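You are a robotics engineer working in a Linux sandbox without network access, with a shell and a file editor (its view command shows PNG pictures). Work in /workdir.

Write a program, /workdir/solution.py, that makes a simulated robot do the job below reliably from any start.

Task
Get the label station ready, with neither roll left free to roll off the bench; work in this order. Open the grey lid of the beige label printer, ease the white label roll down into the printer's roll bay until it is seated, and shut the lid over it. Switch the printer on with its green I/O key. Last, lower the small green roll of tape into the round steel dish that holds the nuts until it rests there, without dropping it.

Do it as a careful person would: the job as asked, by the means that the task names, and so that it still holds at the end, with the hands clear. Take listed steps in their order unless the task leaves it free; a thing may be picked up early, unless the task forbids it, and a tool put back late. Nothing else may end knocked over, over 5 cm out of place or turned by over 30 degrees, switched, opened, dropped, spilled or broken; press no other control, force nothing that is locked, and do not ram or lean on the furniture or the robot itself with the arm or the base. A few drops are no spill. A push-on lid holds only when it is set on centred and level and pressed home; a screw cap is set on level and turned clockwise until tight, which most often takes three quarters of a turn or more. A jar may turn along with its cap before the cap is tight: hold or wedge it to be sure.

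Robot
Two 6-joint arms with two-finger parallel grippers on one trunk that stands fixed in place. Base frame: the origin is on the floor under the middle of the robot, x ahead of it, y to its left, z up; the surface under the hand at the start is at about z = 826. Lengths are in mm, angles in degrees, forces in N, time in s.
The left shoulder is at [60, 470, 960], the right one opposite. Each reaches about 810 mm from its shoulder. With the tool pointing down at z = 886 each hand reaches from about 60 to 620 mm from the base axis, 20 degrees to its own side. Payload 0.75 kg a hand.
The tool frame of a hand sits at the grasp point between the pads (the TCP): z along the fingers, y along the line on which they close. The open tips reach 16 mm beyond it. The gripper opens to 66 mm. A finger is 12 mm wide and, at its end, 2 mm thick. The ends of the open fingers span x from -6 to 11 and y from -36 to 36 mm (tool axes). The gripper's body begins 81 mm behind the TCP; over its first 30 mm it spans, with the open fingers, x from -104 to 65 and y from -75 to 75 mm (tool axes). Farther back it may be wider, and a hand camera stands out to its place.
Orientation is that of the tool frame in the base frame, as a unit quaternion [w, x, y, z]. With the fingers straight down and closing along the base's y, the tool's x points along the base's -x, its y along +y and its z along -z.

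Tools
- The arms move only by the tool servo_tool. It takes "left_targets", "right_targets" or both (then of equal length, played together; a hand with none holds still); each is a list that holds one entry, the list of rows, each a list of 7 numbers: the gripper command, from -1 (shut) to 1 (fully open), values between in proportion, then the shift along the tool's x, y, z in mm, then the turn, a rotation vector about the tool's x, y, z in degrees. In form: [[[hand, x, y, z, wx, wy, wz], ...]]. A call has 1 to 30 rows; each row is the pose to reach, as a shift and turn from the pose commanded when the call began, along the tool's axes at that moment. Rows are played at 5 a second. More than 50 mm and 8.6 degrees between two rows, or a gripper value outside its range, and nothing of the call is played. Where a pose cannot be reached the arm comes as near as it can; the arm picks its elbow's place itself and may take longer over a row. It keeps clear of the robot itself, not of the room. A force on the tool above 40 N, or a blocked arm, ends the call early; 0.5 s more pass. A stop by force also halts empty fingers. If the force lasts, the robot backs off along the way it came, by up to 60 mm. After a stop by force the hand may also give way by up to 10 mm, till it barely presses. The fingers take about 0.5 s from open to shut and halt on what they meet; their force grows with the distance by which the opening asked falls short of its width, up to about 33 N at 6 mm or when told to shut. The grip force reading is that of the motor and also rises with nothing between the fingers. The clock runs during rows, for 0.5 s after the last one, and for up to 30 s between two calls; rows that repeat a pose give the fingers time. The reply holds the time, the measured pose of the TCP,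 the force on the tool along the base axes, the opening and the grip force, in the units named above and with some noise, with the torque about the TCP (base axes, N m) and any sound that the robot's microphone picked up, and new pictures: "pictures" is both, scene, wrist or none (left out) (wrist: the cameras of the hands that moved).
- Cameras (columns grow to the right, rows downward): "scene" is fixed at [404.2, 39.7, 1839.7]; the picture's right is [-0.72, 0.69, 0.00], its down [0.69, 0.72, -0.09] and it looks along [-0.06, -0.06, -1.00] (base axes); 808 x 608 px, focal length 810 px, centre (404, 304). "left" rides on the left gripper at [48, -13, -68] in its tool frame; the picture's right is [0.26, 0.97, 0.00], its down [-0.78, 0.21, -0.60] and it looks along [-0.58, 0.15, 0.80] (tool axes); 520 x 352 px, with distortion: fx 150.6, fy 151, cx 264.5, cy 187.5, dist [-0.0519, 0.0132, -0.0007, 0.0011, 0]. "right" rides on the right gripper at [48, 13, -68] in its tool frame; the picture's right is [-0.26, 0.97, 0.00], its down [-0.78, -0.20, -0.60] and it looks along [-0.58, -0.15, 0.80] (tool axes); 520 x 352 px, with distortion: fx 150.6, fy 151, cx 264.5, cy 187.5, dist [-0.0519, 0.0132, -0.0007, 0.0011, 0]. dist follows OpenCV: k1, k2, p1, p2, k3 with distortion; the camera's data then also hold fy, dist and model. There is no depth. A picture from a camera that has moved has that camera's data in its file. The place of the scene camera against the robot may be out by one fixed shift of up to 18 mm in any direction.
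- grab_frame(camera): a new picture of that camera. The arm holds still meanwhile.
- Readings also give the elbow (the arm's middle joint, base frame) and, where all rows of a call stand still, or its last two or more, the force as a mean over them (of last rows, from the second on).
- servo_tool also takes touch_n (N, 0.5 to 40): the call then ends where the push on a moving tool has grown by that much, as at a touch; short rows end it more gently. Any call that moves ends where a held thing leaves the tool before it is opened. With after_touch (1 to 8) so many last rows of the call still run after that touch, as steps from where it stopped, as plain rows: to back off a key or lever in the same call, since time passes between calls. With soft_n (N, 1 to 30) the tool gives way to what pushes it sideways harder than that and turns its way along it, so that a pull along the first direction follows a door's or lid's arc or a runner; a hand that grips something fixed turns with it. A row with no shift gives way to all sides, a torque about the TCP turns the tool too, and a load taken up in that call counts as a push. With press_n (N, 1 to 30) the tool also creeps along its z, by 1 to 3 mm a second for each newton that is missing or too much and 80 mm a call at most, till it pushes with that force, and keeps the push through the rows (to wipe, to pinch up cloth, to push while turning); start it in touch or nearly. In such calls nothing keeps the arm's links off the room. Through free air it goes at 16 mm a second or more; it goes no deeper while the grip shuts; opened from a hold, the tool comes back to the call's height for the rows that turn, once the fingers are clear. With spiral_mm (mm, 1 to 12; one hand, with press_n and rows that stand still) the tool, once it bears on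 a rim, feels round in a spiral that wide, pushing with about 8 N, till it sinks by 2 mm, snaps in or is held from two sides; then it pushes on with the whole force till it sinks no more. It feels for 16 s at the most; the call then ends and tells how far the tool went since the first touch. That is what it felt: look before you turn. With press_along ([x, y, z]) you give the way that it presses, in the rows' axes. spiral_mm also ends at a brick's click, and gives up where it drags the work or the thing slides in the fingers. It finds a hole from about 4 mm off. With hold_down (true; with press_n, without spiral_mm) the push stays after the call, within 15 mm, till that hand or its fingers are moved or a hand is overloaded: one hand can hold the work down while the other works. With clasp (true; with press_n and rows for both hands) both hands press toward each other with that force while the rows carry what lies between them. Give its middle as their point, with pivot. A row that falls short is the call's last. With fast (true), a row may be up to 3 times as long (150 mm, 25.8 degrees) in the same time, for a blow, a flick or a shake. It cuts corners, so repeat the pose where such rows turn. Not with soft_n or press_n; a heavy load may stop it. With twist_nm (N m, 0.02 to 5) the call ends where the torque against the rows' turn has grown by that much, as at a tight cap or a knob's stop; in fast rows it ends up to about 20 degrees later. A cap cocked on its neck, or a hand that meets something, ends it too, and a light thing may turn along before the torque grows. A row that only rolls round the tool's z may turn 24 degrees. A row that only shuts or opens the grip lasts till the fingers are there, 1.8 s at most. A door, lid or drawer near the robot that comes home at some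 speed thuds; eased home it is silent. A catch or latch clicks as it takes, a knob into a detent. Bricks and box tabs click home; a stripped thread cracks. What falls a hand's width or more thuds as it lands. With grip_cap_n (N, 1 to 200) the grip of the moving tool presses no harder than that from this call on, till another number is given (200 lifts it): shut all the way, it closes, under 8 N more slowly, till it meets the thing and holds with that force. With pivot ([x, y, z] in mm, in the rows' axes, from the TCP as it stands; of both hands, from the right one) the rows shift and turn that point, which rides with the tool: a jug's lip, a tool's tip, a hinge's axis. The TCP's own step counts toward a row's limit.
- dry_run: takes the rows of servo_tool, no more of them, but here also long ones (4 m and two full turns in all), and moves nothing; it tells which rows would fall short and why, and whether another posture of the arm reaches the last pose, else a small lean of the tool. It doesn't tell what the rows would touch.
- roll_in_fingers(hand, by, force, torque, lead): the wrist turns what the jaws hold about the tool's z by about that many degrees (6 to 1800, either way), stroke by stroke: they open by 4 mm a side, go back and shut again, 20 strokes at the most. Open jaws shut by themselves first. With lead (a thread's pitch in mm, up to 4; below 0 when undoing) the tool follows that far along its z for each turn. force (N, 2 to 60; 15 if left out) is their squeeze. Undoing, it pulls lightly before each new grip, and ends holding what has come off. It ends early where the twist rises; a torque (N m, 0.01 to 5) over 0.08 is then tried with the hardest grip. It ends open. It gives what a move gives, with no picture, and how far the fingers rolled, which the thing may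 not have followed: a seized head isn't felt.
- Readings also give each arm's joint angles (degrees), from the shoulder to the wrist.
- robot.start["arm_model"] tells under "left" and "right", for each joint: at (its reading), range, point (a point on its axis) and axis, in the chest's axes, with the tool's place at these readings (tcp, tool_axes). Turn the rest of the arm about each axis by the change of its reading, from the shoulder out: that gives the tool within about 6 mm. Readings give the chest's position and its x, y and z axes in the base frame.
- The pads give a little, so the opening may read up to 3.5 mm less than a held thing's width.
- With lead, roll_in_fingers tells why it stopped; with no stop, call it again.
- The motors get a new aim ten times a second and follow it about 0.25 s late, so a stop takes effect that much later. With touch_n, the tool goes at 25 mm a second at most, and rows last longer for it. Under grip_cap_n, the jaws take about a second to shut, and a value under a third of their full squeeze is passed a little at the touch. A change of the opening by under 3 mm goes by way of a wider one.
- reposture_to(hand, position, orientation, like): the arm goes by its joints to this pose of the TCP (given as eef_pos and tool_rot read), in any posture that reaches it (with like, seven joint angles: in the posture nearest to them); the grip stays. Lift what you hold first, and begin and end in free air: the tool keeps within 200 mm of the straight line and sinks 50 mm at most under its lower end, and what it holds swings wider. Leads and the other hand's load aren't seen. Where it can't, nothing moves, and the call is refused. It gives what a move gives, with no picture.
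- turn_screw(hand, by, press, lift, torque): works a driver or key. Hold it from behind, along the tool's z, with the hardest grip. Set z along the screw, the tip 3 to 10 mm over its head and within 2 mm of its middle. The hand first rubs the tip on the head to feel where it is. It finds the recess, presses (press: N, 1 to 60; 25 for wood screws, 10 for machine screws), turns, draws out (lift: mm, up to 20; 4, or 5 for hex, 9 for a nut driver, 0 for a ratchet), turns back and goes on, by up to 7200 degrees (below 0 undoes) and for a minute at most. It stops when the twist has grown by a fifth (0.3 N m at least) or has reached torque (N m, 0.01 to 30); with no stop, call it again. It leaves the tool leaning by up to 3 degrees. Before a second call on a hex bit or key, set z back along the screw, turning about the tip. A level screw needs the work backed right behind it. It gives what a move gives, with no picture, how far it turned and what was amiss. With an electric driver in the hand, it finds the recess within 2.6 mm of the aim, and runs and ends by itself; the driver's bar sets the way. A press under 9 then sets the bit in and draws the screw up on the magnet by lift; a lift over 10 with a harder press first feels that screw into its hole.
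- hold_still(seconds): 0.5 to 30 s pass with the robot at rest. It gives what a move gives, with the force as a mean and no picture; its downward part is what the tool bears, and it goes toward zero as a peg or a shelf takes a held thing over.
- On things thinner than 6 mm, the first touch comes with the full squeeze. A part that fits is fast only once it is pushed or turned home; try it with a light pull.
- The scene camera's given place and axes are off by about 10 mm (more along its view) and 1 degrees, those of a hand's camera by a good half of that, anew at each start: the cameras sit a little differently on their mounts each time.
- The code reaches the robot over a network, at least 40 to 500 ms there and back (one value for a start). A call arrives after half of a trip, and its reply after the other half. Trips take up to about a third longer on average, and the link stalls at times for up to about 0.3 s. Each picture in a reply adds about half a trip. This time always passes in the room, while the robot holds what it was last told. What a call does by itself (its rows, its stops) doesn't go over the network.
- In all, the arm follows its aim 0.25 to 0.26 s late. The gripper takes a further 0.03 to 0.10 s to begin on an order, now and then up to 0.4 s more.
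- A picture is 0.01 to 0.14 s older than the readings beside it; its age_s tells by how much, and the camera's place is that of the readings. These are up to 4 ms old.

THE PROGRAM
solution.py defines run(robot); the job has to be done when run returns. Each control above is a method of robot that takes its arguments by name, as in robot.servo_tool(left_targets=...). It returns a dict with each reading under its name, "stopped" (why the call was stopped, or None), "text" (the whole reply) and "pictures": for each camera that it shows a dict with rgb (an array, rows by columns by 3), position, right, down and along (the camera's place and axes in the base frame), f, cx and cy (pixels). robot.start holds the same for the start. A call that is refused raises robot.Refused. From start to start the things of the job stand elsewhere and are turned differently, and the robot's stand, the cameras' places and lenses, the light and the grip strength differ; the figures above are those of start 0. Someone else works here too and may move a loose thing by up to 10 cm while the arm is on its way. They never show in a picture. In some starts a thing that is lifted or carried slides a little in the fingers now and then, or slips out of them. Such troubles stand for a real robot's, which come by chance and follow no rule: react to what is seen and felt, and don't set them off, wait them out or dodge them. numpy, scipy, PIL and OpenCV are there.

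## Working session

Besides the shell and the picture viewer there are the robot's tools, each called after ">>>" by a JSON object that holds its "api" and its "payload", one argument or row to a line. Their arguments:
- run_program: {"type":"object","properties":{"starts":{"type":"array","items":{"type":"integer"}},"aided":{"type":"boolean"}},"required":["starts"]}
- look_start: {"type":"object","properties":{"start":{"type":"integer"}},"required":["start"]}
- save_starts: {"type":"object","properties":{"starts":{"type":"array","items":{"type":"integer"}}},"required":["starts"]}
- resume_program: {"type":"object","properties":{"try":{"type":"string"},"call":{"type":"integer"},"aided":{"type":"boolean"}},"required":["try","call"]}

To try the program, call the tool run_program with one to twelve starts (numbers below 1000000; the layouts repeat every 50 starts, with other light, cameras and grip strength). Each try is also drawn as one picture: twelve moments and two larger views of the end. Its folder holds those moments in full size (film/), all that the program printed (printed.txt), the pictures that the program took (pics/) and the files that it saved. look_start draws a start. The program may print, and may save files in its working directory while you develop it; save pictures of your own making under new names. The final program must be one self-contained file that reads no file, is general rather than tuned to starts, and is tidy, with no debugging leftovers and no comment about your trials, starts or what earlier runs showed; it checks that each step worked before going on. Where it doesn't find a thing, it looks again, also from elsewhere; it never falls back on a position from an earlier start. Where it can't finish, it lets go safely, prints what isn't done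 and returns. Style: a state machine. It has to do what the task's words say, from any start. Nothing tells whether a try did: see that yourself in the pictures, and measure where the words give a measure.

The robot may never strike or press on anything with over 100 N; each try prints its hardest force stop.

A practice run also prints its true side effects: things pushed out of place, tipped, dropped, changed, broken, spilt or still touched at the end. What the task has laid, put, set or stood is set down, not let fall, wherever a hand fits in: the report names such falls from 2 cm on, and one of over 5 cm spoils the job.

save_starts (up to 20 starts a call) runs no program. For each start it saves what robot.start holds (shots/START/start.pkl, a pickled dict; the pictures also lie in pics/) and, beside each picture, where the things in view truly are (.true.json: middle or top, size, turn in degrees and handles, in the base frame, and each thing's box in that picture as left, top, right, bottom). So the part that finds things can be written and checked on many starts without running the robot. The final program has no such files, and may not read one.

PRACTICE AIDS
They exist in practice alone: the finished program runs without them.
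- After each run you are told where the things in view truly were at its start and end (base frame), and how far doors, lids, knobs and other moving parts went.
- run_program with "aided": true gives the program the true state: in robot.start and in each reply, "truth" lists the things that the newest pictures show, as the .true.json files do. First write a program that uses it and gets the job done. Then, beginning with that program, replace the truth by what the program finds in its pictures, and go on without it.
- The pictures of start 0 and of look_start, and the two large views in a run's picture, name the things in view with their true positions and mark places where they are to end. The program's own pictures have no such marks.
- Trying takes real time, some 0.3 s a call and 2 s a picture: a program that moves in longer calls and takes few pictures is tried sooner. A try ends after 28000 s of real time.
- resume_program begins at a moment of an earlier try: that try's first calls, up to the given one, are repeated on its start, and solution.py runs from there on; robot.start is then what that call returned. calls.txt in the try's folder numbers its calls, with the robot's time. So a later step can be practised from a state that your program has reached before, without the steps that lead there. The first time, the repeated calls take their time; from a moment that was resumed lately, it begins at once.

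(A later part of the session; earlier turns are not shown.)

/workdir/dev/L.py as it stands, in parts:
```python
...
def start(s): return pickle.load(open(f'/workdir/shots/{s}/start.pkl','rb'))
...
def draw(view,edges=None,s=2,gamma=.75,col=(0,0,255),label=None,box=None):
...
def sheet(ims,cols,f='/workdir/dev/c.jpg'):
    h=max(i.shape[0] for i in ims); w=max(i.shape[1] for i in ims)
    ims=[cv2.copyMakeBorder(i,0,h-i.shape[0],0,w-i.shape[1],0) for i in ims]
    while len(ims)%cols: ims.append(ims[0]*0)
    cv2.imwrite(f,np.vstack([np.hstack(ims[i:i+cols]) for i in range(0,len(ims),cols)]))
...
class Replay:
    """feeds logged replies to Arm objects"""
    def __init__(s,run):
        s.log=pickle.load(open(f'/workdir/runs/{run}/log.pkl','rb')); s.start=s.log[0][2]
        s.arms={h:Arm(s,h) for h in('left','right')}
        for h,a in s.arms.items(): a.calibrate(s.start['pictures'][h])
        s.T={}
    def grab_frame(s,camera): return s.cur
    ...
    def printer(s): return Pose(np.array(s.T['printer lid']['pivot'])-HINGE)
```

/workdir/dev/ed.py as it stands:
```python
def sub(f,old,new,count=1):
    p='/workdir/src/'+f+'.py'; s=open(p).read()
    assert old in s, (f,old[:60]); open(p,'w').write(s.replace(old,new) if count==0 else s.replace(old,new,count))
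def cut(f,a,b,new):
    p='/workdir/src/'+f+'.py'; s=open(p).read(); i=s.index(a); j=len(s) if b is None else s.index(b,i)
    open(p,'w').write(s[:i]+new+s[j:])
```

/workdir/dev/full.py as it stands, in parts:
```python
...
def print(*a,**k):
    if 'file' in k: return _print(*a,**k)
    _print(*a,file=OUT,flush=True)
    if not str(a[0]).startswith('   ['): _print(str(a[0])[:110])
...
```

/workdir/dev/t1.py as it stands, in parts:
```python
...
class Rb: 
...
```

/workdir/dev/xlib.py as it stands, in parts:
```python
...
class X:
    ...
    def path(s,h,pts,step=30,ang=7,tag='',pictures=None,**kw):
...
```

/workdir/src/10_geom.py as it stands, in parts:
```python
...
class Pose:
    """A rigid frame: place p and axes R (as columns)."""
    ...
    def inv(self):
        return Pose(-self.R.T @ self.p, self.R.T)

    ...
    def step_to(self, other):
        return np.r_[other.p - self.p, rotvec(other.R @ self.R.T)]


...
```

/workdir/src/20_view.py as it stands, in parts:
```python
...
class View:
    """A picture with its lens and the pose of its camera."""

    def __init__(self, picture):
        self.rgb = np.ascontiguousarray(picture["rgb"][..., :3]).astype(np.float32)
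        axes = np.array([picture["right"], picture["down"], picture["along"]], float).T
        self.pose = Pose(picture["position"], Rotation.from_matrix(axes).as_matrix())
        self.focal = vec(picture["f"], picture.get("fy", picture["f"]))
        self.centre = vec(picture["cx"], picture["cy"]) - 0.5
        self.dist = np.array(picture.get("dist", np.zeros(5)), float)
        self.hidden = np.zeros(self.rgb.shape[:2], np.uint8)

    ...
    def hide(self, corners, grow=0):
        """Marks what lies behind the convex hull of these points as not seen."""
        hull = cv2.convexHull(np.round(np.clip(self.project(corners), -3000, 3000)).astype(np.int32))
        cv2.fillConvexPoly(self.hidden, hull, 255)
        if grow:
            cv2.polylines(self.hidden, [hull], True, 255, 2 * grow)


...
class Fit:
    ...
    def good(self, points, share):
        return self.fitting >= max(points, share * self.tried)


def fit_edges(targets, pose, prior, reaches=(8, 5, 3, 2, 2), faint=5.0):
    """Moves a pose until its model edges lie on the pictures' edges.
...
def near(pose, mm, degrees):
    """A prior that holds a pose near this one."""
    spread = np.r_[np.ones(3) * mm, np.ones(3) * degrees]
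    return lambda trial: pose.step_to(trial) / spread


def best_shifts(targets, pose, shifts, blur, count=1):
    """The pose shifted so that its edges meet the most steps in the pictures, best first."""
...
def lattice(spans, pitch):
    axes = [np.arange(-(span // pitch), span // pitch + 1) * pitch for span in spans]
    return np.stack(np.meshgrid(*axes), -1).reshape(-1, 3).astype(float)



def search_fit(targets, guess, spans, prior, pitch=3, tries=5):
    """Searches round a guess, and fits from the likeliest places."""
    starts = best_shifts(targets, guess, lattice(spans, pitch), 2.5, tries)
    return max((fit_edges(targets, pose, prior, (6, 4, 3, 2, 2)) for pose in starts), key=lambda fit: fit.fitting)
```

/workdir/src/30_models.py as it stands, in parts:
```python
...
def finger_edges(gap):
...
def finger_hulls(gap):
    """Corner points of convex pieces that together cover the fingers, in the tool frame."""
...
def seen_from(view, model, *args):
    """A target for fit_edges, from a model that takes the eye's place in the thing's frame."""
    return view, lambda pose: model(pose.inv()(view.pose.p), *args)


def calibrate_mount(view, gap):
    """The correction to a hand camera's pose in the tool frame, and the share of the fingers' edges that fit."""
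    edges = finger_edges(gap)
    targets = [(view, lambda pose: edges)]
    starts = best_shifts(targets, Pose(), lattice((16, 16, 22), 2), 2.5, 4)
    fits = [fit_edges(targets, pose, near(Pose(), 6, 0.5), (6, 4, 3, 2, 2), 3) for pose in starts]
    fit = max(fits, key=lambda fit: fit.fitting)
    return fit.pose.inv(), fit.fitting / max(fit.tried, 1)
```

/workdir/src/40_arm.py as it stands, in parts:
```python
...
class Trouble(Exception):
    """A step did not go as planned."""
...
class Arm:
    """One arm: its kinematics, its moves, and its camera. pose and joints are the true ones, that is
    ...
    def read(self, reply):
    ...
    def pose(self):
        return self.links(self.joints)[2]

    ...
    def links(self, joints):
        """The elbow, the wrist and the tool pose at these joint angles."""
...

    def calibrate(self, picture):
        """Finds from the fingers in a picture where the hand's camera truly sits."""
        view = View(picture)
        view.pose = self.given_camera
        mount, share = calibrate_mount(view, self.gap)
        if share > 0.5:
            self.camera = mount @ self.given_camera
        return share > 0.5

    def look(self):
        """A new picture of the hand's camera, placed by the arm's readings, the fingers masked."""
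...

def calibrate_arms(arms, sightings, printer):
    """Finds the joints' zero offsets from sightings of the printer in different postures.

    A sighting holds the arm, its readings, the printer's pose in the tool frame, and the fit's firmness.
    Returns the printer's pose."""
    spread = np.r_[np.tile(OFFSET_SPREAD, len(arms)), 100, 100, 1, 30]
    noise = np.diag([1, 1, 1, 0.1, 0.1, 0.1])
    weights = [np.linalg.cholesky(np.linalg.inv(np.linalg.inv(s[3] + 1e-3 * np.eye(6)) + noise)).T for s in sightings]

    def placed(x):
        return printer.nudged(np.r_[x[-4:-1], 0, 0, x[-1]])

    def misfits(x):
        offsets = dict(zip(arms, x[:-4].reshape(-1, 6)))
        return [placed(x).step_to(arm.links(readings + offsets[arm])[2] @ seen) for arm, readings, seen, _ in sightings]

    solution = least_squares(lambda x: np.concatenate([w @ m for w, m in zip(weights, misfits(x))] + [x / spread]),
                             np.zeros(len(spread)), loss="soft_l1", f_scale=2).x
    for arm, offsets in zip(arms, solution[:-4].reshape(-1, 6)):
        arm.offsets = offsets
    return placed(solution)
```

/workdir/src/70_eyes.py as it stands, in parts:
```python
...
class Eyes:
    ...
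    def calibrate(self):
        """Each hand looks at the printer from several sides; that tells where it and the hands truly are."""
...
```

```bash
cd /workdir; cut -c1-200 runs/021_start62/diag.txt | head -70; cat dev/H.py dev/L.py
```

```text
== find_station [0] t0 lid -0.0 roll [ -62. -229.  -39.] yaw 120.0 tilt 0 tape [532.0, -192.0, 835.0] 0
  find_dish 72/72 [553.3 -35.9 864.1]
  find_tape 73/80 [ 547.3 -167.1  835.2] [15.3 24.9  0.2]
  find_roll 65/78 [358.  -61.9 864. ] [15.  22.1  0. ] yaw 1.1 tilt -0.0/0
== review [37] t75 lid -0.0 roll [ -62. -229.  -39.] yaw 120.0 tilt 0 tape [532.0, -192.0, 835.0] 0
  find_dish 72/72 [530.2 -73.8 867.5]
  find_tape 74/80 [ 521.8 -205.7  835.8] [-10.2 -13.7   0.8]
  find_roll 65/78 [334.1 -95.9 864. ] [ -8.9 -11.9   0. ] yaw -0.0 tilt -0.0/0
  bright [100. -54.  -1.] 0.43
  lid 0 0.81 true -0.0
  lid 0.0 0.81 true -0.0
== open_lid [38] t75 lid -0.0 roll [ -62. -229.  -39.] yaw 120.0 tilt 0 tape [532.0, -192.0, 835.0] 0
  printer_near [-3.3 -3.4 -1.  -0.1 -0.1 -0.5] err [-11.6 -16.7  -0.7  -0.1  -0.1  -1. ]
  lid 0.0 0.56 true -0.0
  work [48] miss [ 1.8 -0.7  0.9  0.3 -0.2  0.3] gap 38.6 lid 92.6 roll [ -62. -229.  -39.] yaw 120.0 tilt 0 tape [532.0, -192.0, 835.0] 0
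  work [49] miss [-0.3  0.1 -2.3  0.   0.1  0. ] gap 57.4 lid 92.0 roll [ -62. -229.  -39.] yaw 120.0 tilt 0 tape [532.0, -192.0, 835.0] 0
  lid 91.0 0.42 true 92.0
== review [50] t103 lid 92.0 roll [ -62. -229.  -39.] yaw 120.0 tilt 0 tape [532.0, -192.0, 835.0] 0
  find_dish 72/72 [530.2 -73.8 867.5]
  find_tape 74/80 [ 521.8 -205.7  836. ] [-10.2 -13.7   1. ]
  find_roll 65/78 [334.1 -95.9 864. ] [ -8.9 -11.9   0. ] yaw -0.0 tilt -0.0/0
  bright [100. -54.  -1.] 1.0
  bright [100.  54.  -1.] 0.95
  lid 102.0 0.7 true 92.0
  lid 89.0 0.66 true 92.0
  bright [103.   0.   5.] 0.26
== fetch_roll [55] t110 lid 92.0 roll [ -62. -229.  -39.] yaw 120.0 tilt 0 tape [532.0, -192.0, 835.0] 0
  pinch left az -60 dip 20 [  67.9   12.3  120.    19.1  -23.2 -104.9]
  roll_near 78/81 [-13.1   1.5   0.    0.    0.   -2.6] err [-22.  -10.4   0. ] yaw -2.6 tilt -0.0/0
A thing is not where it was; looking again.
== fetch_roll [60] t122 lid 92.0 roll [ -62. -229.  -39.] yaw 120.0 tilt 0 tape [532.0, -192.0, 835.0] 0
  pinch left az -63 dip 20 [ 67.7  11.1 121.7  12.2 -23.3 -99.5]
  roll_near 83/89 [-0.6 -0.1  0.   0.   0.  -0.1] err [-22.6 -10.6   0. ] yaw -2.8 tilt -0.0/0
  roll_near 86/89 [0.5 0.4 0.  0.  0.  0.1] err [-22.1 -10.1   0. ] yaw -2.7 tilt -0.0/0
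  roll_near 89/90 [ 1.1 -0.   0.   0.   0.   0. ] err [-21.  -10.1   0. ] yaw -2.7 tilt -0.0/0
  work [70] miss [-0.6  0.9 -2.9  0.3 -0.1 -0.2] gap 30.3 lid 92.0 roll [ -66. -223.  -31.] yaw 120.0 tilt 13 tape [532.0, -192.0, 835.0] 0
  held 70/72 change [-0.4 -0.4  3.  -0.1 -1.  -0. ] err [-19.6  -9.5   2.7] yaw -3.3 tilt 20.7/22 gap 27.9
>> inject lodge 42
  work [79] miss [ 0.3 -1.   2.2  0.1 -0.3 -0.3] gap 50.3 lid 92.1 roll [97.  1.  6.] yaw 90.0 tilt 44 tape [532.0, -192.0, 835.0] 0
>> lodged lid 92.1 roll [97.  1.  6.] yaw 90.0 tilt 44 tape [532.0, -192.0, 835.0] 0
== check_bay [79] t158 lid 92.1 roll [97.  1.  6.] yaw 90.0 tilt 44 tape [532.0, -192.0, 835.0] 0
  printer_near [-3.7 -0.8 -0.7  0.   0.2 -0.5] err [-12.  -14.1  -0.3   0.    0.2  -0.9]
  printer_near [-0.5 -1.9  1.4 -0.4 -0.5 -1. ] err [ -8.8 -15.2   1.8  -0.4  -0.5  -1.4]
  in bay 194/233 [98.9  1.5  5.7] [ 0.7 41.1 40. ] lid 92.1 roll [97.  1.  6.] yaw 90.0 tilt 44 tape [532.0, -192.0, 835.0] 0
The label roll is not seated.
== fetch_roll [83] t162 lid 92.1 roll [97.  1.  6.] yaw 90.0 tilt 44 tape [532.0, -192.0, 835.0] 0
  pinch left az -91 dip 0 [  23.2   23.8   68.3 -135.9  -73.1   14. ]
  roll_near 194/233 [-5.5 -1.  -0.4 -0.2  0.8 -0.9] err [-12.  -14.6  -0.4] yaw -3.1 tilt 44.0/44
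  roll_near 194/233 [ 0.2 -0.2 -0.4 -0.1  0.2 -0.2] err [-11.8 -14.8  -0.7] yaw -3.5 tilt 43.9/44
  roll_near 194/233 [ 1.4 -1.1  1.  -0.3  0.  -0. ] err [-10.3 -15.9   0.3] yaw -3.5 tilt 43.6/44
  work [94] miss [ 0.6  0.8  0.3 -0.  -0.1 -0.1] gap 31.5 lid 92.1 roll [99.  2.  6.] yaw 91.0 tilt 47 tape [532.0, -192.0, 835.0] 0
  held 67/67 change [ 0.7 -2.  -0.3  3.   0.7  0.1] err [-10.3 -15.   -1.1] yaw -3.3 tilt 46.7/47 gap 28.2
== seat_roll [97] t181 lid 92.2 roll [99.  3. 33.] yaw 91.0 tilt 47 tape [532.0, -192.0, 835.0] 0
  held 55/68 change [-0.1 -0.1  0.3 -0.1  0.1  0. ] err [-10.4 -16.5  -1.6] yaw -3.3 tilt 12.8/15 gap 28.2
  printer_near [0. 0. 0. 0. 0. 0.] err [ -8.3 -13.3   0.3   0.    0.   -0.4]
  work [104] miss [ 0.1  0.4  1.   0.1 -0.1  0.1] gap 66.1 lid 92.4 roll [ 99.  -1. -27.] yaw 91.0 tilt 4 tape [532.0, -192.0, 835.0] 0
== check_bay [104] t202 lid 92.4 roll [ 99.  -1. -27.] yaw 91.0 tilt 4 tape [532.0, -192.0, 835.0] 0
  printer_near [-3.4  0.  -0.9  0.2  0.  -0.6] err [-11.7 -13.3  -0.5   0.2   0.   -1.1]
  printer_near [-0.5 -1.8  1.9 -0.4  0.  -0.9] err [ -8.9 -15.2   2.2  -0.4   0.   -1.4]
  in bay 132/147 [ 99.3  -0.8 -27.2] [ 0.2 57.3 -0.8] lid 92.4 roll [ 99.  -1. -27.] yaw 91.0 tilt 4 tape [532.0, -192.0, 835.0] 0
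== review [108] t206 lid 92.4 roll [ 99.  -1. -27.] yaw 91.0 tilt 4 tape [532.0, -192.0, 835.0] 0
  find_dish 72/72 [530.2 -73.8 867.5]
  find_tape 74/80 [ 521.8 -205.7  836. ] [-10.2 -13.7   1. ]
  bright [100. -54.  -1.] 0.97
  bright [100.  54.  -1.] 0.86
  lid 104.0 0.68 true 92.4
  lid 100.0 0.68 true 92.4
== shut_lid [110] t209 lid 92.4 roll [ 99.  -1. -27.] yaw 91.0 tilt 4 tape [532.0, -192.0, 835.0] 0
  printer_near [0. 0. 0. 0. 0. 0.] err [ -8.3 -13.3   0.3   0.    0.   -0.4]
  lid 91.0 0.32 true 92.4
# ---- dev harness
import pickle, time
np.set_printoptions(precision=1,suppress=True,linewidth=220)
LOG=[]; T={}; NOTES=[]
class Spy:
    def __init__(s,robot):
        s.r=robot; s.start=robot.start; s.Refused=robot.Refused; s.t=0; s.note('start',{},robot.start)
    def note(s,name,kw,r):
        for k in r.get('truth') or []: T[k['name']]=k
        s.t=r.get('t',s.t); LOG.append((name,kw,r))
        ex=[l for l in r['text'].split('\n') if not l.startswith(('left_','right_','t:','chest','taken','stops so far')) and 'joints allow' not in l and l.strip()]
        if ex and name!='start': print(f'   [{len(LOG)-1}] t{s.t:.0f}',' | '.join(ex)[:200])
    def __getattr__(s,name):
        f=getattr(s.r,name)
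        def call(**kw):
            r=f(**kw); s.note(name,kw,r); return r
        return call
def show(a,tag,want=None):
    r=a.reply; h=a.name
    print(f"{tag:8s} [{len(LOG)-1}] {h[0]}",a.pose.p,'' if want is None else want.step_to(a.pose),'F',np.array(r[h+'_force']),'gap',a.gap,r[h+'_finger_force'],'J',np.round(a.joints))
def draw(view,edges=None,s=2,gamma=.75,label=None):
    o=(255*(view.rgb[:,:,::-1]/255.)**gamma).astype(np.uint8)
    o=cv2.resize(o,None,fx=s,fy=s,interpolation=cv2.INTER_CUBIC)
    for e,c in zip(edges if isinstance(edges,list) else [edges],[(0,0,255),(0,255,0),(255,0,255)]):
        if e is None or not len(e): continue
        px=view.project(e.points)
        for p in (px[view.shows(px)]+.5)*s-.5: cv2.circle(o,tuple(np.round(p*8).astype(int)),8,c,-1,cv2.LINE_AA,3)
    cv2.putText(o,str(label),(5,16),0,.5,(0,255,255),1)
    return o
def snap(tag,view,*things):
    """things: (pose, model, args...)"""
    es=[m(p.inv()(view.pose.p),*a).placed(p) for p,m,*a in things]
    cv2.imwrite(f'v{len(LOG)-1:03d}_{tag}.jpg',draw(view,es,1.5,label=f'{len(LOG)-1} {tag}'))
def save(): pickle.dump(LOG,open('log.pkl','wb'))
def true_printer():
    t=T['printer lid']; return Pose(np.array(t['pivot'])-HINGE)
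def true_roll():
    t=T['label roll']; return Pose(t['centre'],rot_z(t['yaw']))
def roll_err(p):
    t=T['label roll']; a=p.R[:,0]
    return f"{p.p-t['centre']} yaw {(heading(a)-t['yaw']+90)%180-90:.1f} tilt {np.degrees(np.arcsin(-a[2])):.1f}/{t.get('tilt')}"
import glob,pickle,json,sys
for _f in sorted(glob.glob('/workdir/src/[0-8]*.py')): exec(compile(open(_f).read(),_f,'exec'))
np.set_printoptions(precision=2,suppress=True,linewidth=200)
def q2R(q): return Rotation.from_quat([q[1],q[2],q[3],q[0]]).as_matrix()
def truth(s):
    T={}
    for c in ['left','right','scene']:
        for t in json.load(open(f'/workdir/shots/{s}/pics/000_{c}.true.json'))['things']: T[t['name']]=t
    return T
def start(s): return pickle.load(open(f'/workdir/shots/{s}/start.pkl','rb'))
def toolpose(r,h): return Pose(r[h+'_eef_pos'],q2R(r[h+'_tool_rot']))
def draw(view,edges=None,s=2,gamma=.75,col=(0,0,255),label=None,box=None):
    o=(255*(view.rgb[:,:,::-1]/255.)**gamma).astype(np.uint8)
    o[view.hidden>0]=(o[view.hidden>0]*[1,.7,.7]).astype(np.uint8)
    x0,y0,x1,y1=box or (0,0,o.shape[1],o.shape[0])
    o=cv2.warpAffine(o,np.array([[s,0,(.5-x0)*s-.5],[0,s,(.5-y0)*s-.5]]),(int((x1-x0)*s),int((y1-y0)*s)),flags=cv2.INTER_CUBIC)
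    for e,c in zip(edges if isinstance(edges,list) else [edges],[col,(0,255,0),(255,0,255),(255,255,0)]):
        if e is None or not len(e): continue
        for p in (view.project(e.points if isinstance(e,Edges) else e)+.5-[x0,y0])*s-.5:
            if np.all(np.abs(p)<5000): cv2.circle(o,tuple(np.round(p*8).astype(int)),8,c,-1,cv2.LINE_AA,3)
    if label is not None: cv2.putText(o,str(label),(5,16),0,.5,(0,255,255),1)
    return o
def sheet(ims,cols,f='/workdir/dev/c.jpg'):
    h=max(i.shape[0] for i in ims); w=max(i.shape[1] for i in ims)
    ims=[cv2.copyMakeBorder(i,0,h-i.shape[0],0,w-i.shape[1],0) for i in ims]
    while len(ims)%cols: ims.append(ims[0]*0)
    cv2.imwrite(f,np.vstack([np.hstack(ims[i:i+cols]) for i in range(0,len(ims),cols)]))
def tview(r,h):
    v=View(r['pictures'][h]); v.pose=toolpose(r,h).inv()@v.pose; return v
def wview(r,h,mount):
    v=tview(r,h); t=toolpose(r,h); v.pose=t@mount@v.pose
    for hull in finger_hulls(r[h+'_finger_gap']): v.hide(t(hull),3)
    return v
class Replay:
    """feeds logged replies to Arm objects"""
    def __init__(s,run):
        s.log=pickle.load(open(f'/workdir/runs/{run}/log.pkl','rb')); s.start=s.log[0][2]
        s.arms={h:Arm(s,h) for h in('left','right')}
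        for h,a in s.arms.items(): a.calibrate(s.start['pictures'][h])
        s.T={}
    def grab_frame(s,camera): return s.cur
    def __iter__(s):
        for i,(n,kw,r) in enumerate(s.log):
            s.cur=r
            for k in r.get('truth') or []: s.T[k['name']]=k
            if 'left_eef_pos' in r:
                for h,a in s.arms.items():
                    before=a.joints; a.read(r); a.moved=np.where(np.abs(a.joints-before)>.2,np.sign(a.joints-before),getattr(a,'moved',np.zeros(6)))
                    if n=='reposture_to' and kw['hand']==h: a.command=Pose(kw['position'],q2R(kw['orientation']))
                    elif n=='servo_tool' and h+'_targets' in kw:
                        row=kw[h+'_targets'][0][-1]; a.command=a.command@Pose(row[1:4],turn(row[4:]))
                        if r['stopped']: a.command=a.read_pose
            yield i,n,kw,r
    def printer(s): return Pose(np.array(s.T['printer lid']['pivot'])-HINGE)
```

```bash
cd /workdir; ls dev; ls runs | tail -45 | tr '\n' ' '; cat dev/S.py | head -30; cat dev/t1.py | head -40
```

```text
H.py
L.py
S.py
an.py
c.jpg
c.png
c2.jpg
c_010_start0.jpg
c_010_start11.jpg
c_010_start3.jpg
cal.pkl
cal1.py
cal1.txt
cal2.py
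cal3.py
cam.py
crop.py
dishv.pkl
e1.py
e10.py
e11.py
e12.py
e2.py
e3.py
e4.py
e5.py
e6.py
e7.py
e8.py
e9.py
ed.py
fing.py
fing2.py
fing3.py
fing4.py
fing5.py
fric.py
full.py
inj.py
lag.pkl
m0.jpg
m1.jpg
m2.jpg
m3.jpg
mk.sh
mont.py
mounts.pkl
old_job.py
pr1.py
pr2.py
reach.py
scen.py
sm.py
summ.py
t1.py
t10.py
t11.py
t12.py
t13.py
t14.py
t15.py
t16.py
t17.py
t18.py
t19.py
t2.py
t20.py
t21.py
t22.py
t23.py
t24.py
t25.py
t26.py
t27.py
t28.py
t29.py
t3.py
t30.py
t4.py
t5.py
t6.py
t7.py
t8.py
t9.py
xlib.py
zm.py
009_start0 010_start0 010_start11 010_start3 011_start0 012_start0 012_start17 013_start4 014_start4 015_start0 016_start0 017_start0 017_start4 018_start1 018_start12 018_start2 018_start3 018_start4 018_start5 018_start6 018_start8 019_start10 019_start11 019_start13 019_start14 019_start15 019_start2 019_start7 019_start9 020_start10 020_start11 020_start14 020_start16 020_start17 020_start18 020_start19 020_start2 021_start54 021_start56 021_start58 021_start59 021_start60 021_start62 021_start63 021_start65 def lid(): return T['printer lid']['now']
def rel_roll():
    t=T['label roll']; return f"roll {true_printer().inv()(t['centre'])} yaw {t['yaw']} tilt {t['tilt']}"
exec(open('dev/L.py').read())
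import time
class Rb: 
    def __init__(s,k): s.start=start(k)
def world(s):
    T=truth(s); w=World(); w.printer=Pose(np.array(T['printer lid']['pivot'])-HINGE)
    t=T['label roll']; w.roll=Pose(t['centre'],rot_z(t['yaw'])); w.tape=Pose(T['insulating tape']['centre']); w.dish=Pose(T['parts dish']['top']).shifted(28*UP); return w
if __name__=='__main__':
  for s in (0,1,2,6,9,11,12,17):
    rb=Rb(s); L,R=Arm(rb,'left'),Arm(rb,'right'); w=world(s)
    for a in (L,R):
        t=time.time(); a.readings=a.home; out=[]
        for q,_ in zip(vantage_points(a,w.printer([10,0,0]),w.shapes()),range(4)):
            out.append(len(a.route(q,w.shapes()))); a.readings=q
        print(s,a.name,out,round(time.time()-t,1),end=' | ')
    print(w.printer.p)
    for b in (-20,-10,0,10,20,30):
        path=[round_tab(w.printer,0,b,60)]+[round_tab(w.printer,t,b) for t in range(0,97,6)]+[round_tab(w.printer,96,b,60)]
        m=[L.margin(path,q,w.shapes('lid','printer')) for q in L.postures(path[0][0])]
        print('   ',b,np.round(m),end='')
    print()
```

```bash
cd /workdir; cat > dev/t31.py <<'EOF'
# replay calibration of runs; print sightings, residuals, offsets, printer error
exec(open('dev/L.py').read())
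import os
from multiprocessing import Pool
def sightings_of(run):
    rp=Replay(run); out=[]; 
    for i,n,kw,r in rp:
        if n=='grab_frame' and kw['camera']!='scene':
            a=rp.arms[kw['camera']]; v=a.look(); P=rp.printer()
            fit=search_fit([seen_from(v,printer_edges,0)],P,(45,)*3,near(P,45,4),4)
            out.append((a.name,a.readings.copy(),a.pose.inv()@fit.pose,fit.firmness,fit.fitting,fit.tried,i))
        if n=='grab_frame' and kw['camera']=='scene' and out: break
    return run,(out,rp.printer(),{h:a.camera for h,a in rp.arms.items()},{h:a.given_camera for h,a in rp.arms.items()},{k:v for k,v in rp.T.items()})
if __name__=='__main__':
    runs=sorted(os.path.basename(p) for p in glob.glob('runs/01[89]_*')+glob.glob('runs/02*'))
    with Pool(os.cpu_count()) as p: res=dict(p.map(sightings_of,runs))
    pickle.dump(res,open('dev/sight.pkl','wb'))
EOF
nproc; time OMP_NUM_THREADS=1 python3 dev/t31.py
```

```text
2
real	1m23.277s
user	2m42.079s
sys	0m2.519s
```

```bash
cd /workdir; cat > dev/t32.py <<'EOF'
exec(open('dev/t1.py').read().split("if __name__")[0])
res=pickle.load(open('dev/sight.pkl','rb'))
rb=Rb(0); A={h:Arm(rb,h) for h in('left','right')}; arms=list(A.values())
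np.set_printoptions(precision=1,suppress=True,linewidth=220)
for run,(out,P,cam,given,T) in res.items():
    s=[(A[h],q,seen,f) for h,q,seen,f,a,b,i in out if a>=max(60,.6*b)]
    p=calibrate_arms(arms,s,P)
    mis=np.array([p.step_to(a.links(q+a.offsets)[2]@seen) for a,q,seen,_ in s])
    print(run,len(out),len(s),'P',P.step_to(p)[[0,1,2,5]],'L',arms[0].offsets,'R',arms[1].offsets,'max',np.abs(mis[:,:3]).max().round(1),np.abs(mis[:,3:]).max().round(1))
    if run in sys.argv:
        for o in out: print('    ',o[0],o[1],o[4],o[5],'miss',p.step_to(A[o[0]].links(o[1]+A[o[0]].offsets)[2]@o[2]))
        print({h:given[h].step_to(cam[h]) for h in cam})
EOF
python3 dev/t32.py 021_start60 021_start62
```

```text
018_start1 8 8 P [-0.9 -1.3 -0.8 -0.1] L [ 0.5  0.   0.1 -0.6 -0.7 -0. ] R [ 0.9  0.2 -0.  -2.9 -0.  -3. ] max 21.8 3.0
018_start12 8 8 P [ 1.9 -1.5 -0.1 -0.2] L [ 0.9  0.4 -0.4 -1.4 -1.1 -0.6] R [ 1.5  0.4 -0.3 -4.6 -0.5  4.6] max 1.8 2.1
018_start2 8 8 P [-5.1  2.1 -1.3  0. ] L [-1.2 -0.1  0.   2.1  2.4  0.7] R [-0.1 -0.2  0.2  1.4  0.4 -1.8] max 2.5 1.1
018_start3 8 8 P [ 3.8 -4.  -0.4 -1. ] L [ 0.8 -0.   0.2 -0.1 -2.9 -0. ] R [ 0.9  0.1 -0.2 -3.6 -0.1  0.6] max 1.4 1.1
018_start4 8 8 P [ 0.5  1.9 -1.1  0.2] L [ 0.4  0.2  0.2 -1.7 -0.3 -2.1] R [ 0.8  0.2 -0.3 -1.  -1.2 -0. ] max 1.6 0.8
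018_start5 8 7 P [ 3.9  3.  -0.5  0.4] L [ 0.2  0.2 -0.  -1.7 -0.6 -4.9] R [ 0.8  0.2 -0.4 -1.1 -2.6  0.1] max 2.0 1.5
018_start6 10 6 P [-4.   3.1  0.   0.6] L [ 0.6  0.2 -0.2 -2.4  1.4 -1.5] R [ 1.7  0.5  0.1 -3.2 -1.8 -4.6] max 1.3 0.7
018_start8 8 8 P [-0.2  1.2 -0.7  0.3] L [ 0.1  0.1 -0.  -1.   0.4 -2.7] R [ 0.2 -0.1 -0.2  0.6 -0.9 -2.8] max 1.6 1.0
019_start10 8 8 P [ 1.9 -3.8 -0.8 -0.7] L [-1.  -0.1  0.1  3.4 -1.  -1.9] R [-0.1 -0.1  0.5 -1.6  0.6 -3.1] max 24.3 2.0
019_start11 8 7 P [ 1.9  0.6 -0.5  0.4] L [-1.  -0.2 -0.1  2.2  0.  -0.1] R [-0.5  0.  -0.1  0.7  0.2 -5.9] max 2.6 1.2
019_start13 8 8 P [-2.  -1.5 -1.4 -0.1] L [-1.3  0.  -0.1  3.5  1.   2.3] R [-0.  -0.1  0.5 -0.1  0.5 -1.4] max 1.9 1.3
019_start14 8 8 P [ 0.6  2.1 -1.2  0.2] L [-0.2  0.   0.4 -0.5 -0.   0.9] R [ 0.5  0.1 -0.1 -0.3 -1.2  0.6] max 2.6 1.0
019_start15 8 8 P [-4.5  6.  -1.4  0.5] L [ 0.6  0.1  0.  -3.3  2.3  1.7] R [ 0.4  0.1  0.3  0.5 -0.9  0.1] max 2.6 1.3
019_start2 8 8 P [-5.3  2.3 -1.5  0.1] L [-1.2 -0.1  0.1  2.1  2.4  0.7] R [-0.  -0.2  0.2  1.4  0.4 -1.8] max 2.7 1.1
019_start7 8 8 P [ 0.8  3.8 -0.6 -0.1] L [ 0.3  0.2  0.1 -2.   0.2 -2.9] R [-0.1  0.  -0.   1.2 -1.   1.7] max 2.0 1.1
019_start9 8 8 P [ 1.5 -1.2 -1.6  0.3] L [-1.1  0.1 -0.1  2.3  0.5  0.9] R [-0.3  0.1  0.6  0.4 -0.8 -1. ] max 3.6 1.8
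020_start10 8 8 P [ 1.6 -3.7 -0.7 -0.7] L [-1.  -0.1  0.2  3.3 -1.  -1.9] R [-0.1 -0.1  0.5 -1.5  0.6 -3.1] max 25.4 2.2
020_start11 8 8 P [ 1.6  1.1 -0.7  0.2] L [-1.  -0.3  0.   2.2  0.  -0.3] R [-0.5 -0.2  0.2  0.9  0.3 -5.9] max 34.1 3.4
020_start14 8 8 P [ 0.6  2.2 -1.1  0.3] L [-0.2  0.   0.4 -0.5 -0.   1. ] R [ 0.5  0.1 -0.1 -0.3 -1.2  0.5] max 2.6 1.1
020_start16 8 8 P [-1.6  2.8 -0.3  0.8] L [-0.5  0.1 -0.2 -0.1  1.4 -1.3] R [ 0.1 -0.1 -0.   0.3 -0.2  2.5] max 1.5 2.3
020_start17 8 8 P [ 2.3 -0.2 -2.7 -0.4] L [ 0.1  0.5  0.  -0.2 -0.8 -2.4] R [-1.2 -0.3  0.1  2.7  0.4  1. ] max 2.4 1.3
020_start18 8 8 P [ 0.3  2.1 -1.   0.2] L [ 0.9  0.1  0.3 -2.8 -0.7 -0.3] R [-0.4  0.2 -0.1  1.3 -0.1  0.5] max 2.0 0.9
020_start19 8 8 P [-1.6 -0.9 -0.5 -0.4] L [ 0.8  0.2  0.1 -1.8 -0.1  2.3] R [-0.1  0.2 -0.  -0.4  1.1 -0.7] max 1.6 1.9
020_start2 8 8 P [-5.8  2.  -1.4  0. ] L [-1.2 -0.1  0.1  2.1  2.4  0.7] R [ 0.  -0.3  0.3  1.3  0.4 -1.7] max 2.7 1.3
021_start54 8 8 P [ 1.   2.  -1.2  0. ] L [ 0.4  0.3  0.2 -1.8 -0.5 -2. ] R [ 0.7  0.1 -0.2 -1.1 -1.3 -0.1] max 1.1 1.4
021_start56 8 6 P [-1.2  3.7  0.1  0.5] L [ 0.3  0.3 -0.4 -2.4  1.5 -2.2] R [ 1.6  0.4  0.1 -3.4 -2.1 -4.4] max 1.8 1.4
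021_start58 8 8 P [-0.6  1.2 -0.7  0.4] L [ 0.1  0.1  0.1 -1.1  0.4 -2.5] R [ 0.2  0.1 -0.4  0.6 -0.8 -3. ] max 1.6 1.0
021_start59 8 8 P [ 2.8 -0.7 -1.7  0.2] L [-1.1  0.1 -0.2  2.2  0.4  0.8] R [-0.5  0.2  0.5  0.5 -0.9 -1.2] max 4.6 1.5
021_start60 8 7 P [ -8.7 -13.1  -0.6  -1.4] L [ 0.6 -0.1  0.2  3.3 -1.1 -1. ] R [-0.8  2.1 -0.3 -0.6  1.2 -3. ] max 38.5 3.6
     left [ 46.6  -2.4 104.7  -1.7  42.8 -27.7] 176 181 miss [ 0.3  0.7  0.2 -0.9  0.4 -0.3]
     left [  15.6    4.8  117.9 -112.8  -52.   162.4] 188 201 miss [ 0.2  0.  -2.  -0.7 -0.4  0.2]
     left [  62.5    7.1   93.3  145.6  -60.1 -145.9] 147 156 miss [ 0.3  0.3  0.1 -0.7 -0.2 -0.6]
     left [  76.2    2.9  120.3  -71.3   54.8 -160.5] 150 153 miss [-0.4 -0.2 -0.4 -0.4  0.3 -0.4]
     right [ 60.9  26.   70.6 -11.7  49.9  -9.2] 166 182 miss [ 0.4 -1.2  9.7  0.1  1.  -0.1]
     right [  79.    32.1   70.   124.2  -63.7 -117.8] 83 158 miss [ 27.8   2.4 -20.   -2.   -4.3   1.5]
     right [  45.2   17.6   93.3 -114.7  -31.8    9.4] 67 109 miss [ -2.9  38.5 -30.1  -3.6   1.8   0.9]
     right [ 66.8  14.8  99.  122.5 -20.7 161.7] 116 127 miss [-9.8 -5.5 -0.1  0.2  0.8  1. ]
{'left': array([-3. ,  1.7,  9.1,  0.2, -0.4, -0.2]), 'right': array([-15. ,   2.2, -17.6,   0.1,  -0.1,  -0.2])}
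021_start62 8 8 P [ -8.2 -13.3   0.4  -0.4] L [ 2.8  0.3 -0.3 -1.7 -1.2  0.8] R [ 1.7  1.1 -0.5 -4.9 -0.3  5.3] max 6.1 1.8
     left [ 31.1  13.8  78.1  11.5  78.5 -20.3] 181 193 miss [ 1.7  1.9  0.2 -0.5  0.3 -0.2]
     left [  69.8   -4.3  127.   112.5  -48.3 -164.5] 194 209 miss [-0.4 -0.2  0.8 -1.8  1.2 -1.7]
     left [ 66.9  -8.9 132.3 -69.5  47.7 136.2] 162 186 miss [ 0.1  1.3 -0.6 -1.4  1.8 -1.6]
     left [  33.6   13.3   78.3 -167.3  -77.1  103.2] 188 200 miss [-0.4  1.2 -0.3 -0.7  1.7 -0.6]
     right [ 46.4  28.9  78.5  52.5  34.9 -37.8] 147 180 miss [ 0.  -3.3 -2.3  0.1  1.1  0.7]
     right [ 66.1  32.9  73.9 140.5 -23.9 138.9] 91 101 miss [ 0.3 -3.   0.9  0.2 -0.2  0.6]
     right [  43.9   26.9   84.4 -115.8  -31.5 -172.2] 172 195 miss [ 2.1 -1.2  2.9  0.3  0.4  0.4]
     right [ 64.4  22.1  88.7 -43.6  23.9  83.1] 201 208 miss [-6.1  3.1  0.1 -0.2  0.9  0.5]
{'left': array([-3.8,  2.7, -5.4, -0.6, -0.7,  0.1]), 'right': array([0., 0., 0., 0., 0., 0.])}
021_start63 8 8 P [-1.8 -1.7 -1.3 -0. ] L [-1.3  0.1 -0.2  3.4  1.   2.4] R [-0.  -0.2  0.5 -0.2  0.5 -1.4] max 6.9 1.3
021_start65 8 8 P [-3.9  6.4 -0.8  0.3] L [ 0.5  0.1 -0.  -3.2  2.3  1.4] R [ 0.3  0.1  0.3  0.7 -1.  -0. ] max 2.0 1.2
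```

```bash
cd /workdir; cat > dev/t33.py <<'EOF'
exec(open('dev/L.py').read())
ims=[]
for run in ('021_start60','021_start62'):
    rp=Replay(run); a=rp.arms['right']
    pics=[rp.start['pictures']['right']]+[r['pictures']['right'] for n,kw,r in rp.log if n=='grab_frame' and kw['camera']=='right'][:4]
    for k,p in enumerate(pics):
        v=View(p); v.pose=a.given_camera
        m,share=calibrate_mount(v,a.gap)
        print(run,k,a.given_camera.step_to(m@a.given_camera),round(share,2), 'bright',v.rgb.mean().round())
        if k in(0,1): ims.append(draw(v,finger_edges(a.gap).placed(m.inv()),1.6,.6,label=f'{run} {k} {share:.2f}'))
sheet(ims,2)
EOF
python3 dev/t33.py
```

```text
021_start60 0 [-14.99   2.18 -17.59   0.11  -0.08  -0.17] 0.52 bright 82.0
021_start60 1 [-8.68  1.12 15.56 -0.26 -0.08  0.15] 0.87 bright 85.0
021_start60 2 [-14.77   2.4  -14.71  -0.01   0.22   0.17] 0.51 bright 73.0
021_start60 3 [-8.68  1.16 15.66 -0.24 -0.11  0.16] 0.9 bright 100.0
021_start60 4 [-8.61  1.14 15.64 -0.26 -0.17  0.15] 0.92 bright 98.0
021_start62 0 [ 11.14  14.92 -15.52  -0.17   0.08   0.21] 0.47 bright 87.0
021_start62 1 [-4.37 -2.74 19.3  -0.02 -0.4   0.09] 0.87 bright 100.0
021_start62 2 [-4.38 -2.56 19.28 -0.03 -0.4   0.19] 0.91 bright 99.0
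021_start62 3 [-4.34 -2.82 19.3  -0.05 -0.45  0.03] 0.81 bright 87.0
021_start62 4 [-4.33 -2.72 19.23 -0.02 -0.38  0.13] 0.86 bright 81.0
```

View /workdir/dev/c.jpg

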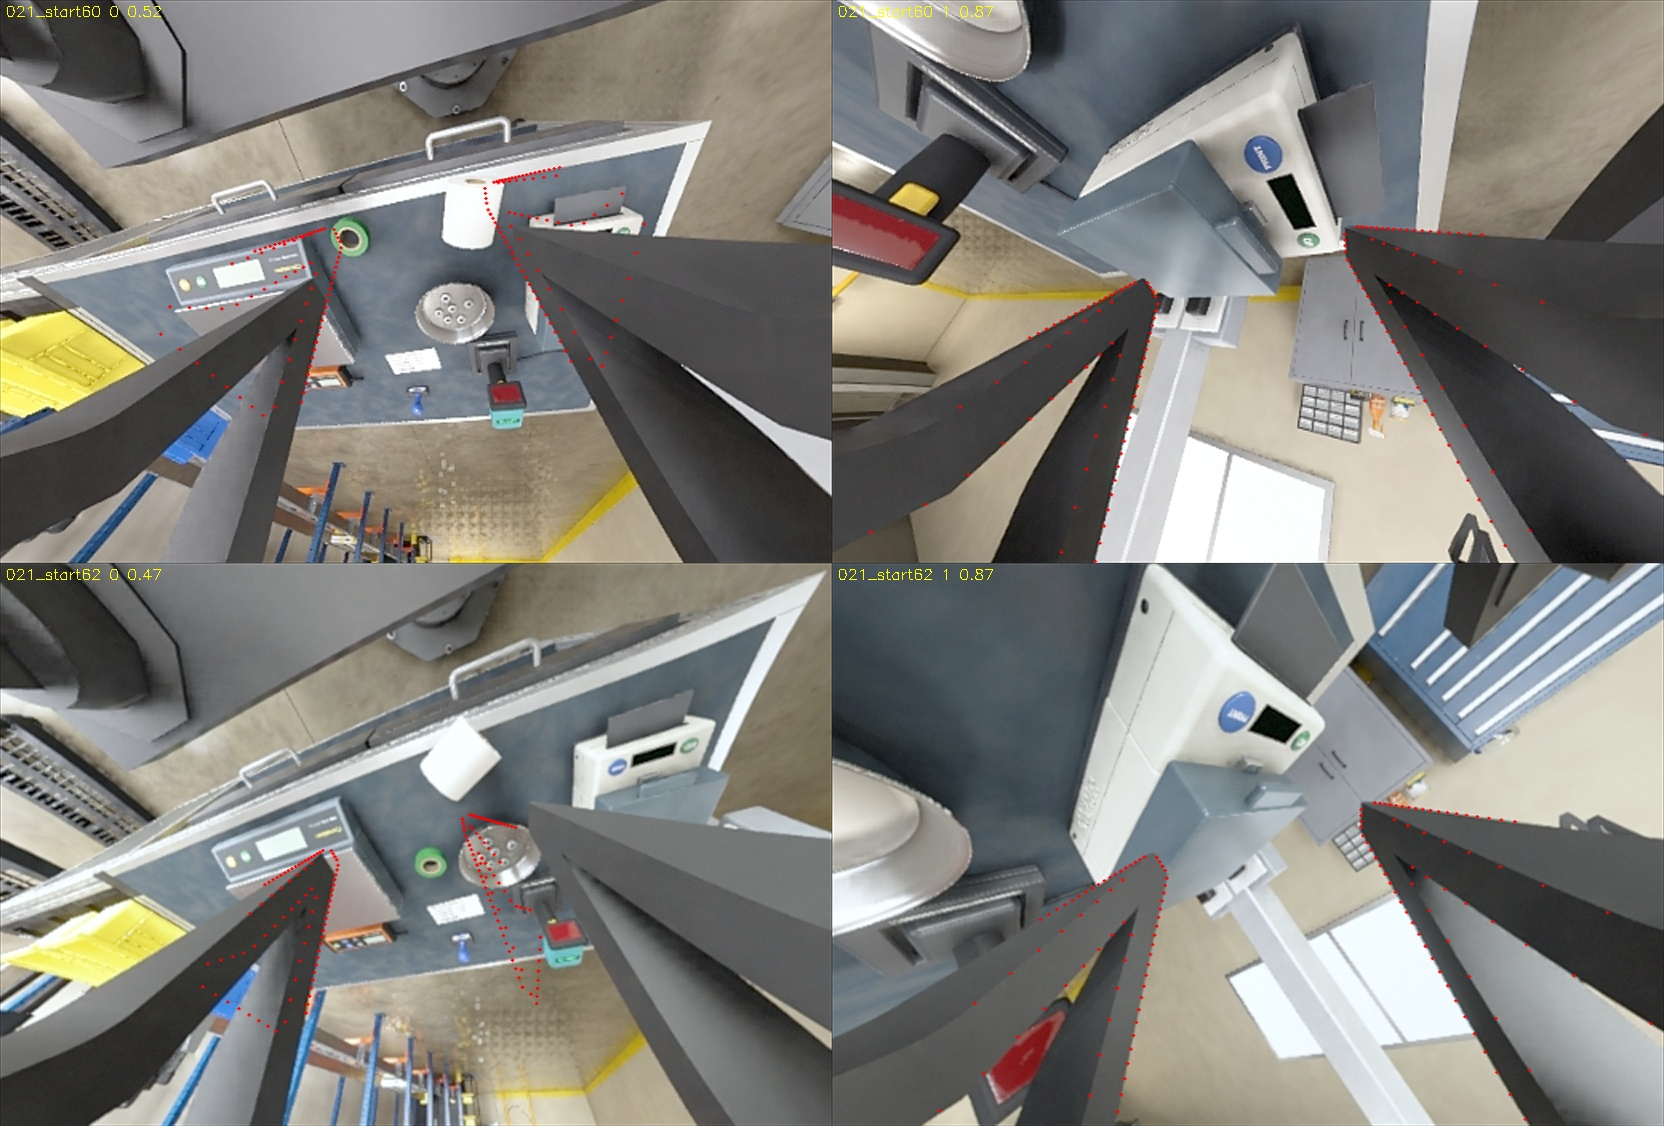

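```bash
cd /workdir; cat > /tmp/e.py <<'EOF'
exec(open('/workdir/dev/ed.py').read())
cut('30_models','def calibrate_mount',None,'''def calibrate_mount(views, gap):
    """The fit of the fingers in views that are placed in the tool frame; its pose is the camera's error."""
    edges = finger_edges(gap)
    targets = [(view, lambda pose: edges) for view in views]
    starts = best_shifts(targets, Pose(), lattice((24, 24, 33), 3), 3, 6)
    fits = [fit_edges(targets, pose, near(Pose(), 6, 0.5), (6, 4, 3, 2, 2), 3) for pose in starts]
    return max(fits, key=lambda fit: fit.fitting)


''')
cut('40_arm','    def calibrate(self, picture):','def calibrate_arms','''    def calibrate(self, pictures):
        """Finds from the fingers in these pictures where the hand's camera truly sits."""
        fit = calibrate_mount([View(picture, self.given_camera) for picture in pictures], self.gap)
        if not fit.good(100, 0.62):
            raise Trouble(f"the {self.name} hand's camera does not make out its fingers")
        self.camera = fit.pose.inv() @ self.given_camera

    def picture(self):
        return self.robot.grab_frame(camera=self.name)["pictures"][self.name]

    def view(self, picture, readings):
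        """A picture of the hand's camera, placed by the joints' readings, with the fingers masked."""
        pose = self.links(readings + self.offsets)[2]
        view = View(picture, pose @ self.camera)
        for hull in finger_hulls(self.gap):
            view.hide(pose(hull), 3)
        return view

    def look(self):
        return self.view(self.picture(), self.readings)


''')
sub('20_view','''    def __init__(self, picture):
''','''    def __init__(self, picture, pose=None):
''')
sub('20_view','self.pose = Pose(picture["position"]','self.pose = pose or Pose(picture["position"]')
EOF
python3 /tmp/e.py
sed -i "s/for h,a in s.arms.items(): a.calibrate(s.start\['pictures'\]\[h\])/for h,a in s.arms.items():\n            if cal: a.calibrate([r['pictures'][h] for n,kw,r in s.log if n=='grab_frame' and kw['camera']==h][:4])/; s/def __init__(s,run):/def __init__(s,run,cal=True):/" dev/L.py
cat > dev/t34.py <<'EOF'
exec(open('dev/L.py').read())
import os,time
from multiprocessing import Pool
def f(run):
    rp=Replay(run,False); o=run
    for h,a in rp.arms.items():
        pics=[r['pictures'][h] for n,kw,r in rp.log if n=='grab_frame' and kw['camera']==h][:4]
        t=time.process_time(); fit=calibrate_mount([View(p,a.given_camera) for p in pics],a.gap)
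        o+=f" | {np.round(a.given_camera.step_to(fit.pose.inv()@a.given_camera),1)} {fit.fitting/fit.tried:.2f} {time.process_time()-t:.1f}s"
    return o
if __name__=='__main__':
    runs=sorted(os.path.basename(p) for p in glob.glob('runs/01[89]_*')+glob.glob('runs/02*'))
    with Pool(2) as p: print('\n'.join(p.map(f,runs)))
EOF
time OMP_NUM_THREADS=1 python3 dev/t34.py
```

```text
018_start1 | [ 0.  -4.9  1.3  0.1  0.6  0.7] 0.85 0.9s | [-4.8  3.3 10.3  0.   0.   0.2] 0.89 0.9s
018_start12 | [-4.  -0.7 -0.5  0.1 -0.  -0. ] 0.87 0.9s | [-8.6 -5.7  5.5  0.4 -0.5  0.3] 0.77 0.9s
018_start2 | [-2.8  9.5 12.6  0.5  0.1  0.5] 0.85 0.8s | [ 5.1 -3.4 -7.7 -0.6 -0.3 -0.2] 0.92 0.8s
018_start3 | [ 6.8  3.9 -3.8  0.3 -0.4  0.3] 0.81 0.9s | [-0.9 -6.9  8.3 -0.6 -0.2  0.3] 0.87 0.9s
018_start4 | [ 4.8 -5.5 -9.1 -0.  -0.8  0.7] 0.88 0.9s | [ 3.7  5.8 -5.1 -0.8 -0.5  0.1] 0.85 0.8s
018_start5 | [-3.1 -0.2 -0.8 -0.3 -0.1  0.2] 0.88 0.8s | [ 8.3  5.2 -9.1  0.3 -0.4 -0.1] 0.90 0.8s
018_start6 | [ 3.8  1.4  0.7 -0.4  0.3  0.3] 0.88 0.8s | [ 1.8 -4.3 -0.3  0.2  0.  -0.1] 0.89 0.8s
018_start8 | [-0.8 -4.5  1.6  0.5 -0.5 -0. ] 0.86 0.8s | [ 0.2 -3.8 -4.1  0.  -0.4  0.1] 0.86 0.8s
019_start10 | [-0.2  4.8 -7.3  0.9 -0.8  0.2] 0.89 0.8s | [-6.7 -2.  13.3  0.4 -0.9 -0.2] 0.87 0.8s
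019_start11 | [ 2.3  2.6  6.4 -0.1 -0.2  0.6] 0.84 0.8s | [-8.2 -1.   4.7 -0.1  0.   0.2] 0.87 0.8s
019_start13 | [ 1.5  2.4  4.5 -0.   0.1  0.4] 0.88 0.8s | [-3.7 -2.8  7.2 -0.4 -0.  -0.4] 0.85 0.8s
019_start14 | [-0.5  6.   2.2  0.2 -0.4  0. ] 0.88 0.8s | [-8.4  2.7 -5.5 -0.4 -0.2  0.4] 0.87 0.8s
019_start15 | [-2.4  1.1  1.7 -0.3 -0.5  0.2] 0.88 0.8s | [-1.3  1.3 -0.7  0.1 -0.1  0.3] 0.88 0.8s
019_start2 | [-2.8  9.7 12.8  0.6 -0.   0.5] 0.87 0.8s | [ 5.1 -3.4 -7.7 -0.6 -0.3 -0.2] 0.91 0.8s
019_start7 | [-4.3  6.5  2.  -0.4 -0.3 -0.2] 0.87 0.9s | [ 4.2 -0.8 -0.8  0.1 -0.3  0.3] 0.90 0.8s
019_start9 | [ 22.8  13.  -32.9   0.1   0.2   0.4] 0.44 0.9s | [13.1 -1.6 -8.1 -0.4 -0.1 -0. ] 0.91 0.9s
020_start10 | [-0.4  4.8 -7.4  0.9 -0.7  0.2] 0.89 0.9s | [-6.7 -2.  13.2  0.4 -0.9 -0.2] 0.88 0.9s
020_start11 | [ 2.3  2.6  6.4 -0.1 -0.2  0.6] 0.84 0.9s | [-8.2 -0.9  4.7 -0.1  0.   0.2] 0.86 0.8s
020_start14 | [-0.5  6.   2.3  0.2 -0.4  0. ] 0.88 0.9s | [-8.4  2.8 -5.5 -0.4 -0.2  0.4] 0.87 0.8s
020_start16 | [-4.4 -0.8  1.8  0.7  0.2 -0.2] 0.81 0.9s | [-3.1  0.6  8.1 -0.5  0.1 -0.1] 0.85 0.9s
020_start17 | [ 3.9  3.  -5.6 -0.1  0.2  0.8] 0.89 0.9s | [ 0.6 -5.7 12.6 -0.2 -0.3  0.2] 0.89 0.9s
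020_start18 | [-1.6  5.5 -1.9 -0.5 -0.1 -0.1] 0.89 0.9s | [ 5.  -3.4  6.6 -0.2 -0.5 -0.1] 0.88 0.8s
020_start19 | [  9.2   0.8 -10.6  -0.   -0.1  -0.1] 0.93 0.9s | [ 0.5 -0.8  4.2  0.3 -0.4 -0.5] 0.84 0.8s
020_start2 | [-2.8  9.5 12.7  0.4  0.1  0.4] 0.85 1.0s | [ 5.1 -3.4 -7.7 -0.6 -0.3 -0.2] 0.91 0.9s
021_start54 | [ 4.5 -1.5 -4.7  0.2  0.6 -0.1] 0.85 0.9s | [ 6.6 -0.8  0.3 -0.1 -0.3 -0.1] 0.84 0.9s
021_start56 | [ 1.   6.2 -0.3  0.4 -0.4 -0.1] 0.89 0.9s | [-0.9  1.   1.5  0.  -0.1  0.1] 0.88 0.8s
021_start58 | [ 5.7 -0.4 -4.8 -0.5  0.   0.4] 0.89 0.8s | [ 2.  -4.   2.3 -0.1  0.   0.6] 0.83 0.8s
021_start59 | [-5.   0.8 -2.7 -0.3 -0.3  0.2] 0.83 0.9s | [ 0.6 -0.5 10.3 -0.4 -0.2  0.1] 0.90 0.8s
021_start60 | [-3.   1.8  9.2  0.2 -0.4 -0.2] 0.90 0.9s | [-8.6  1.1 15.7 -0.3 -0.1  0.1] 0.89 0.8s
021_start62 | [-3.8  2.9 -5.5 -0.6 -0.6  0.3] 0.91 0.9s | [-4.3 -2.7 19.4 -0.1 -0.5  0.1] 0.86 0.8s
021_start63 | [ 1.   7.7  5.8 -0.2 -0.5  0.5] 0.86 0.8s | [ 3.2  0.7 -3.1  0.5 -0.2 -0.1] 0.84 0.8s
021_start65 | [ 9.8 -0.  -6.5 -0.3 -0.8  0.4] 0.80 0.8s | [-0.6  2.2 13.6 -0.2  0.1 -0.7] 0.90 0.8s
real	0m28.631s
user	0m54.569s
sys	0m1.676s
```

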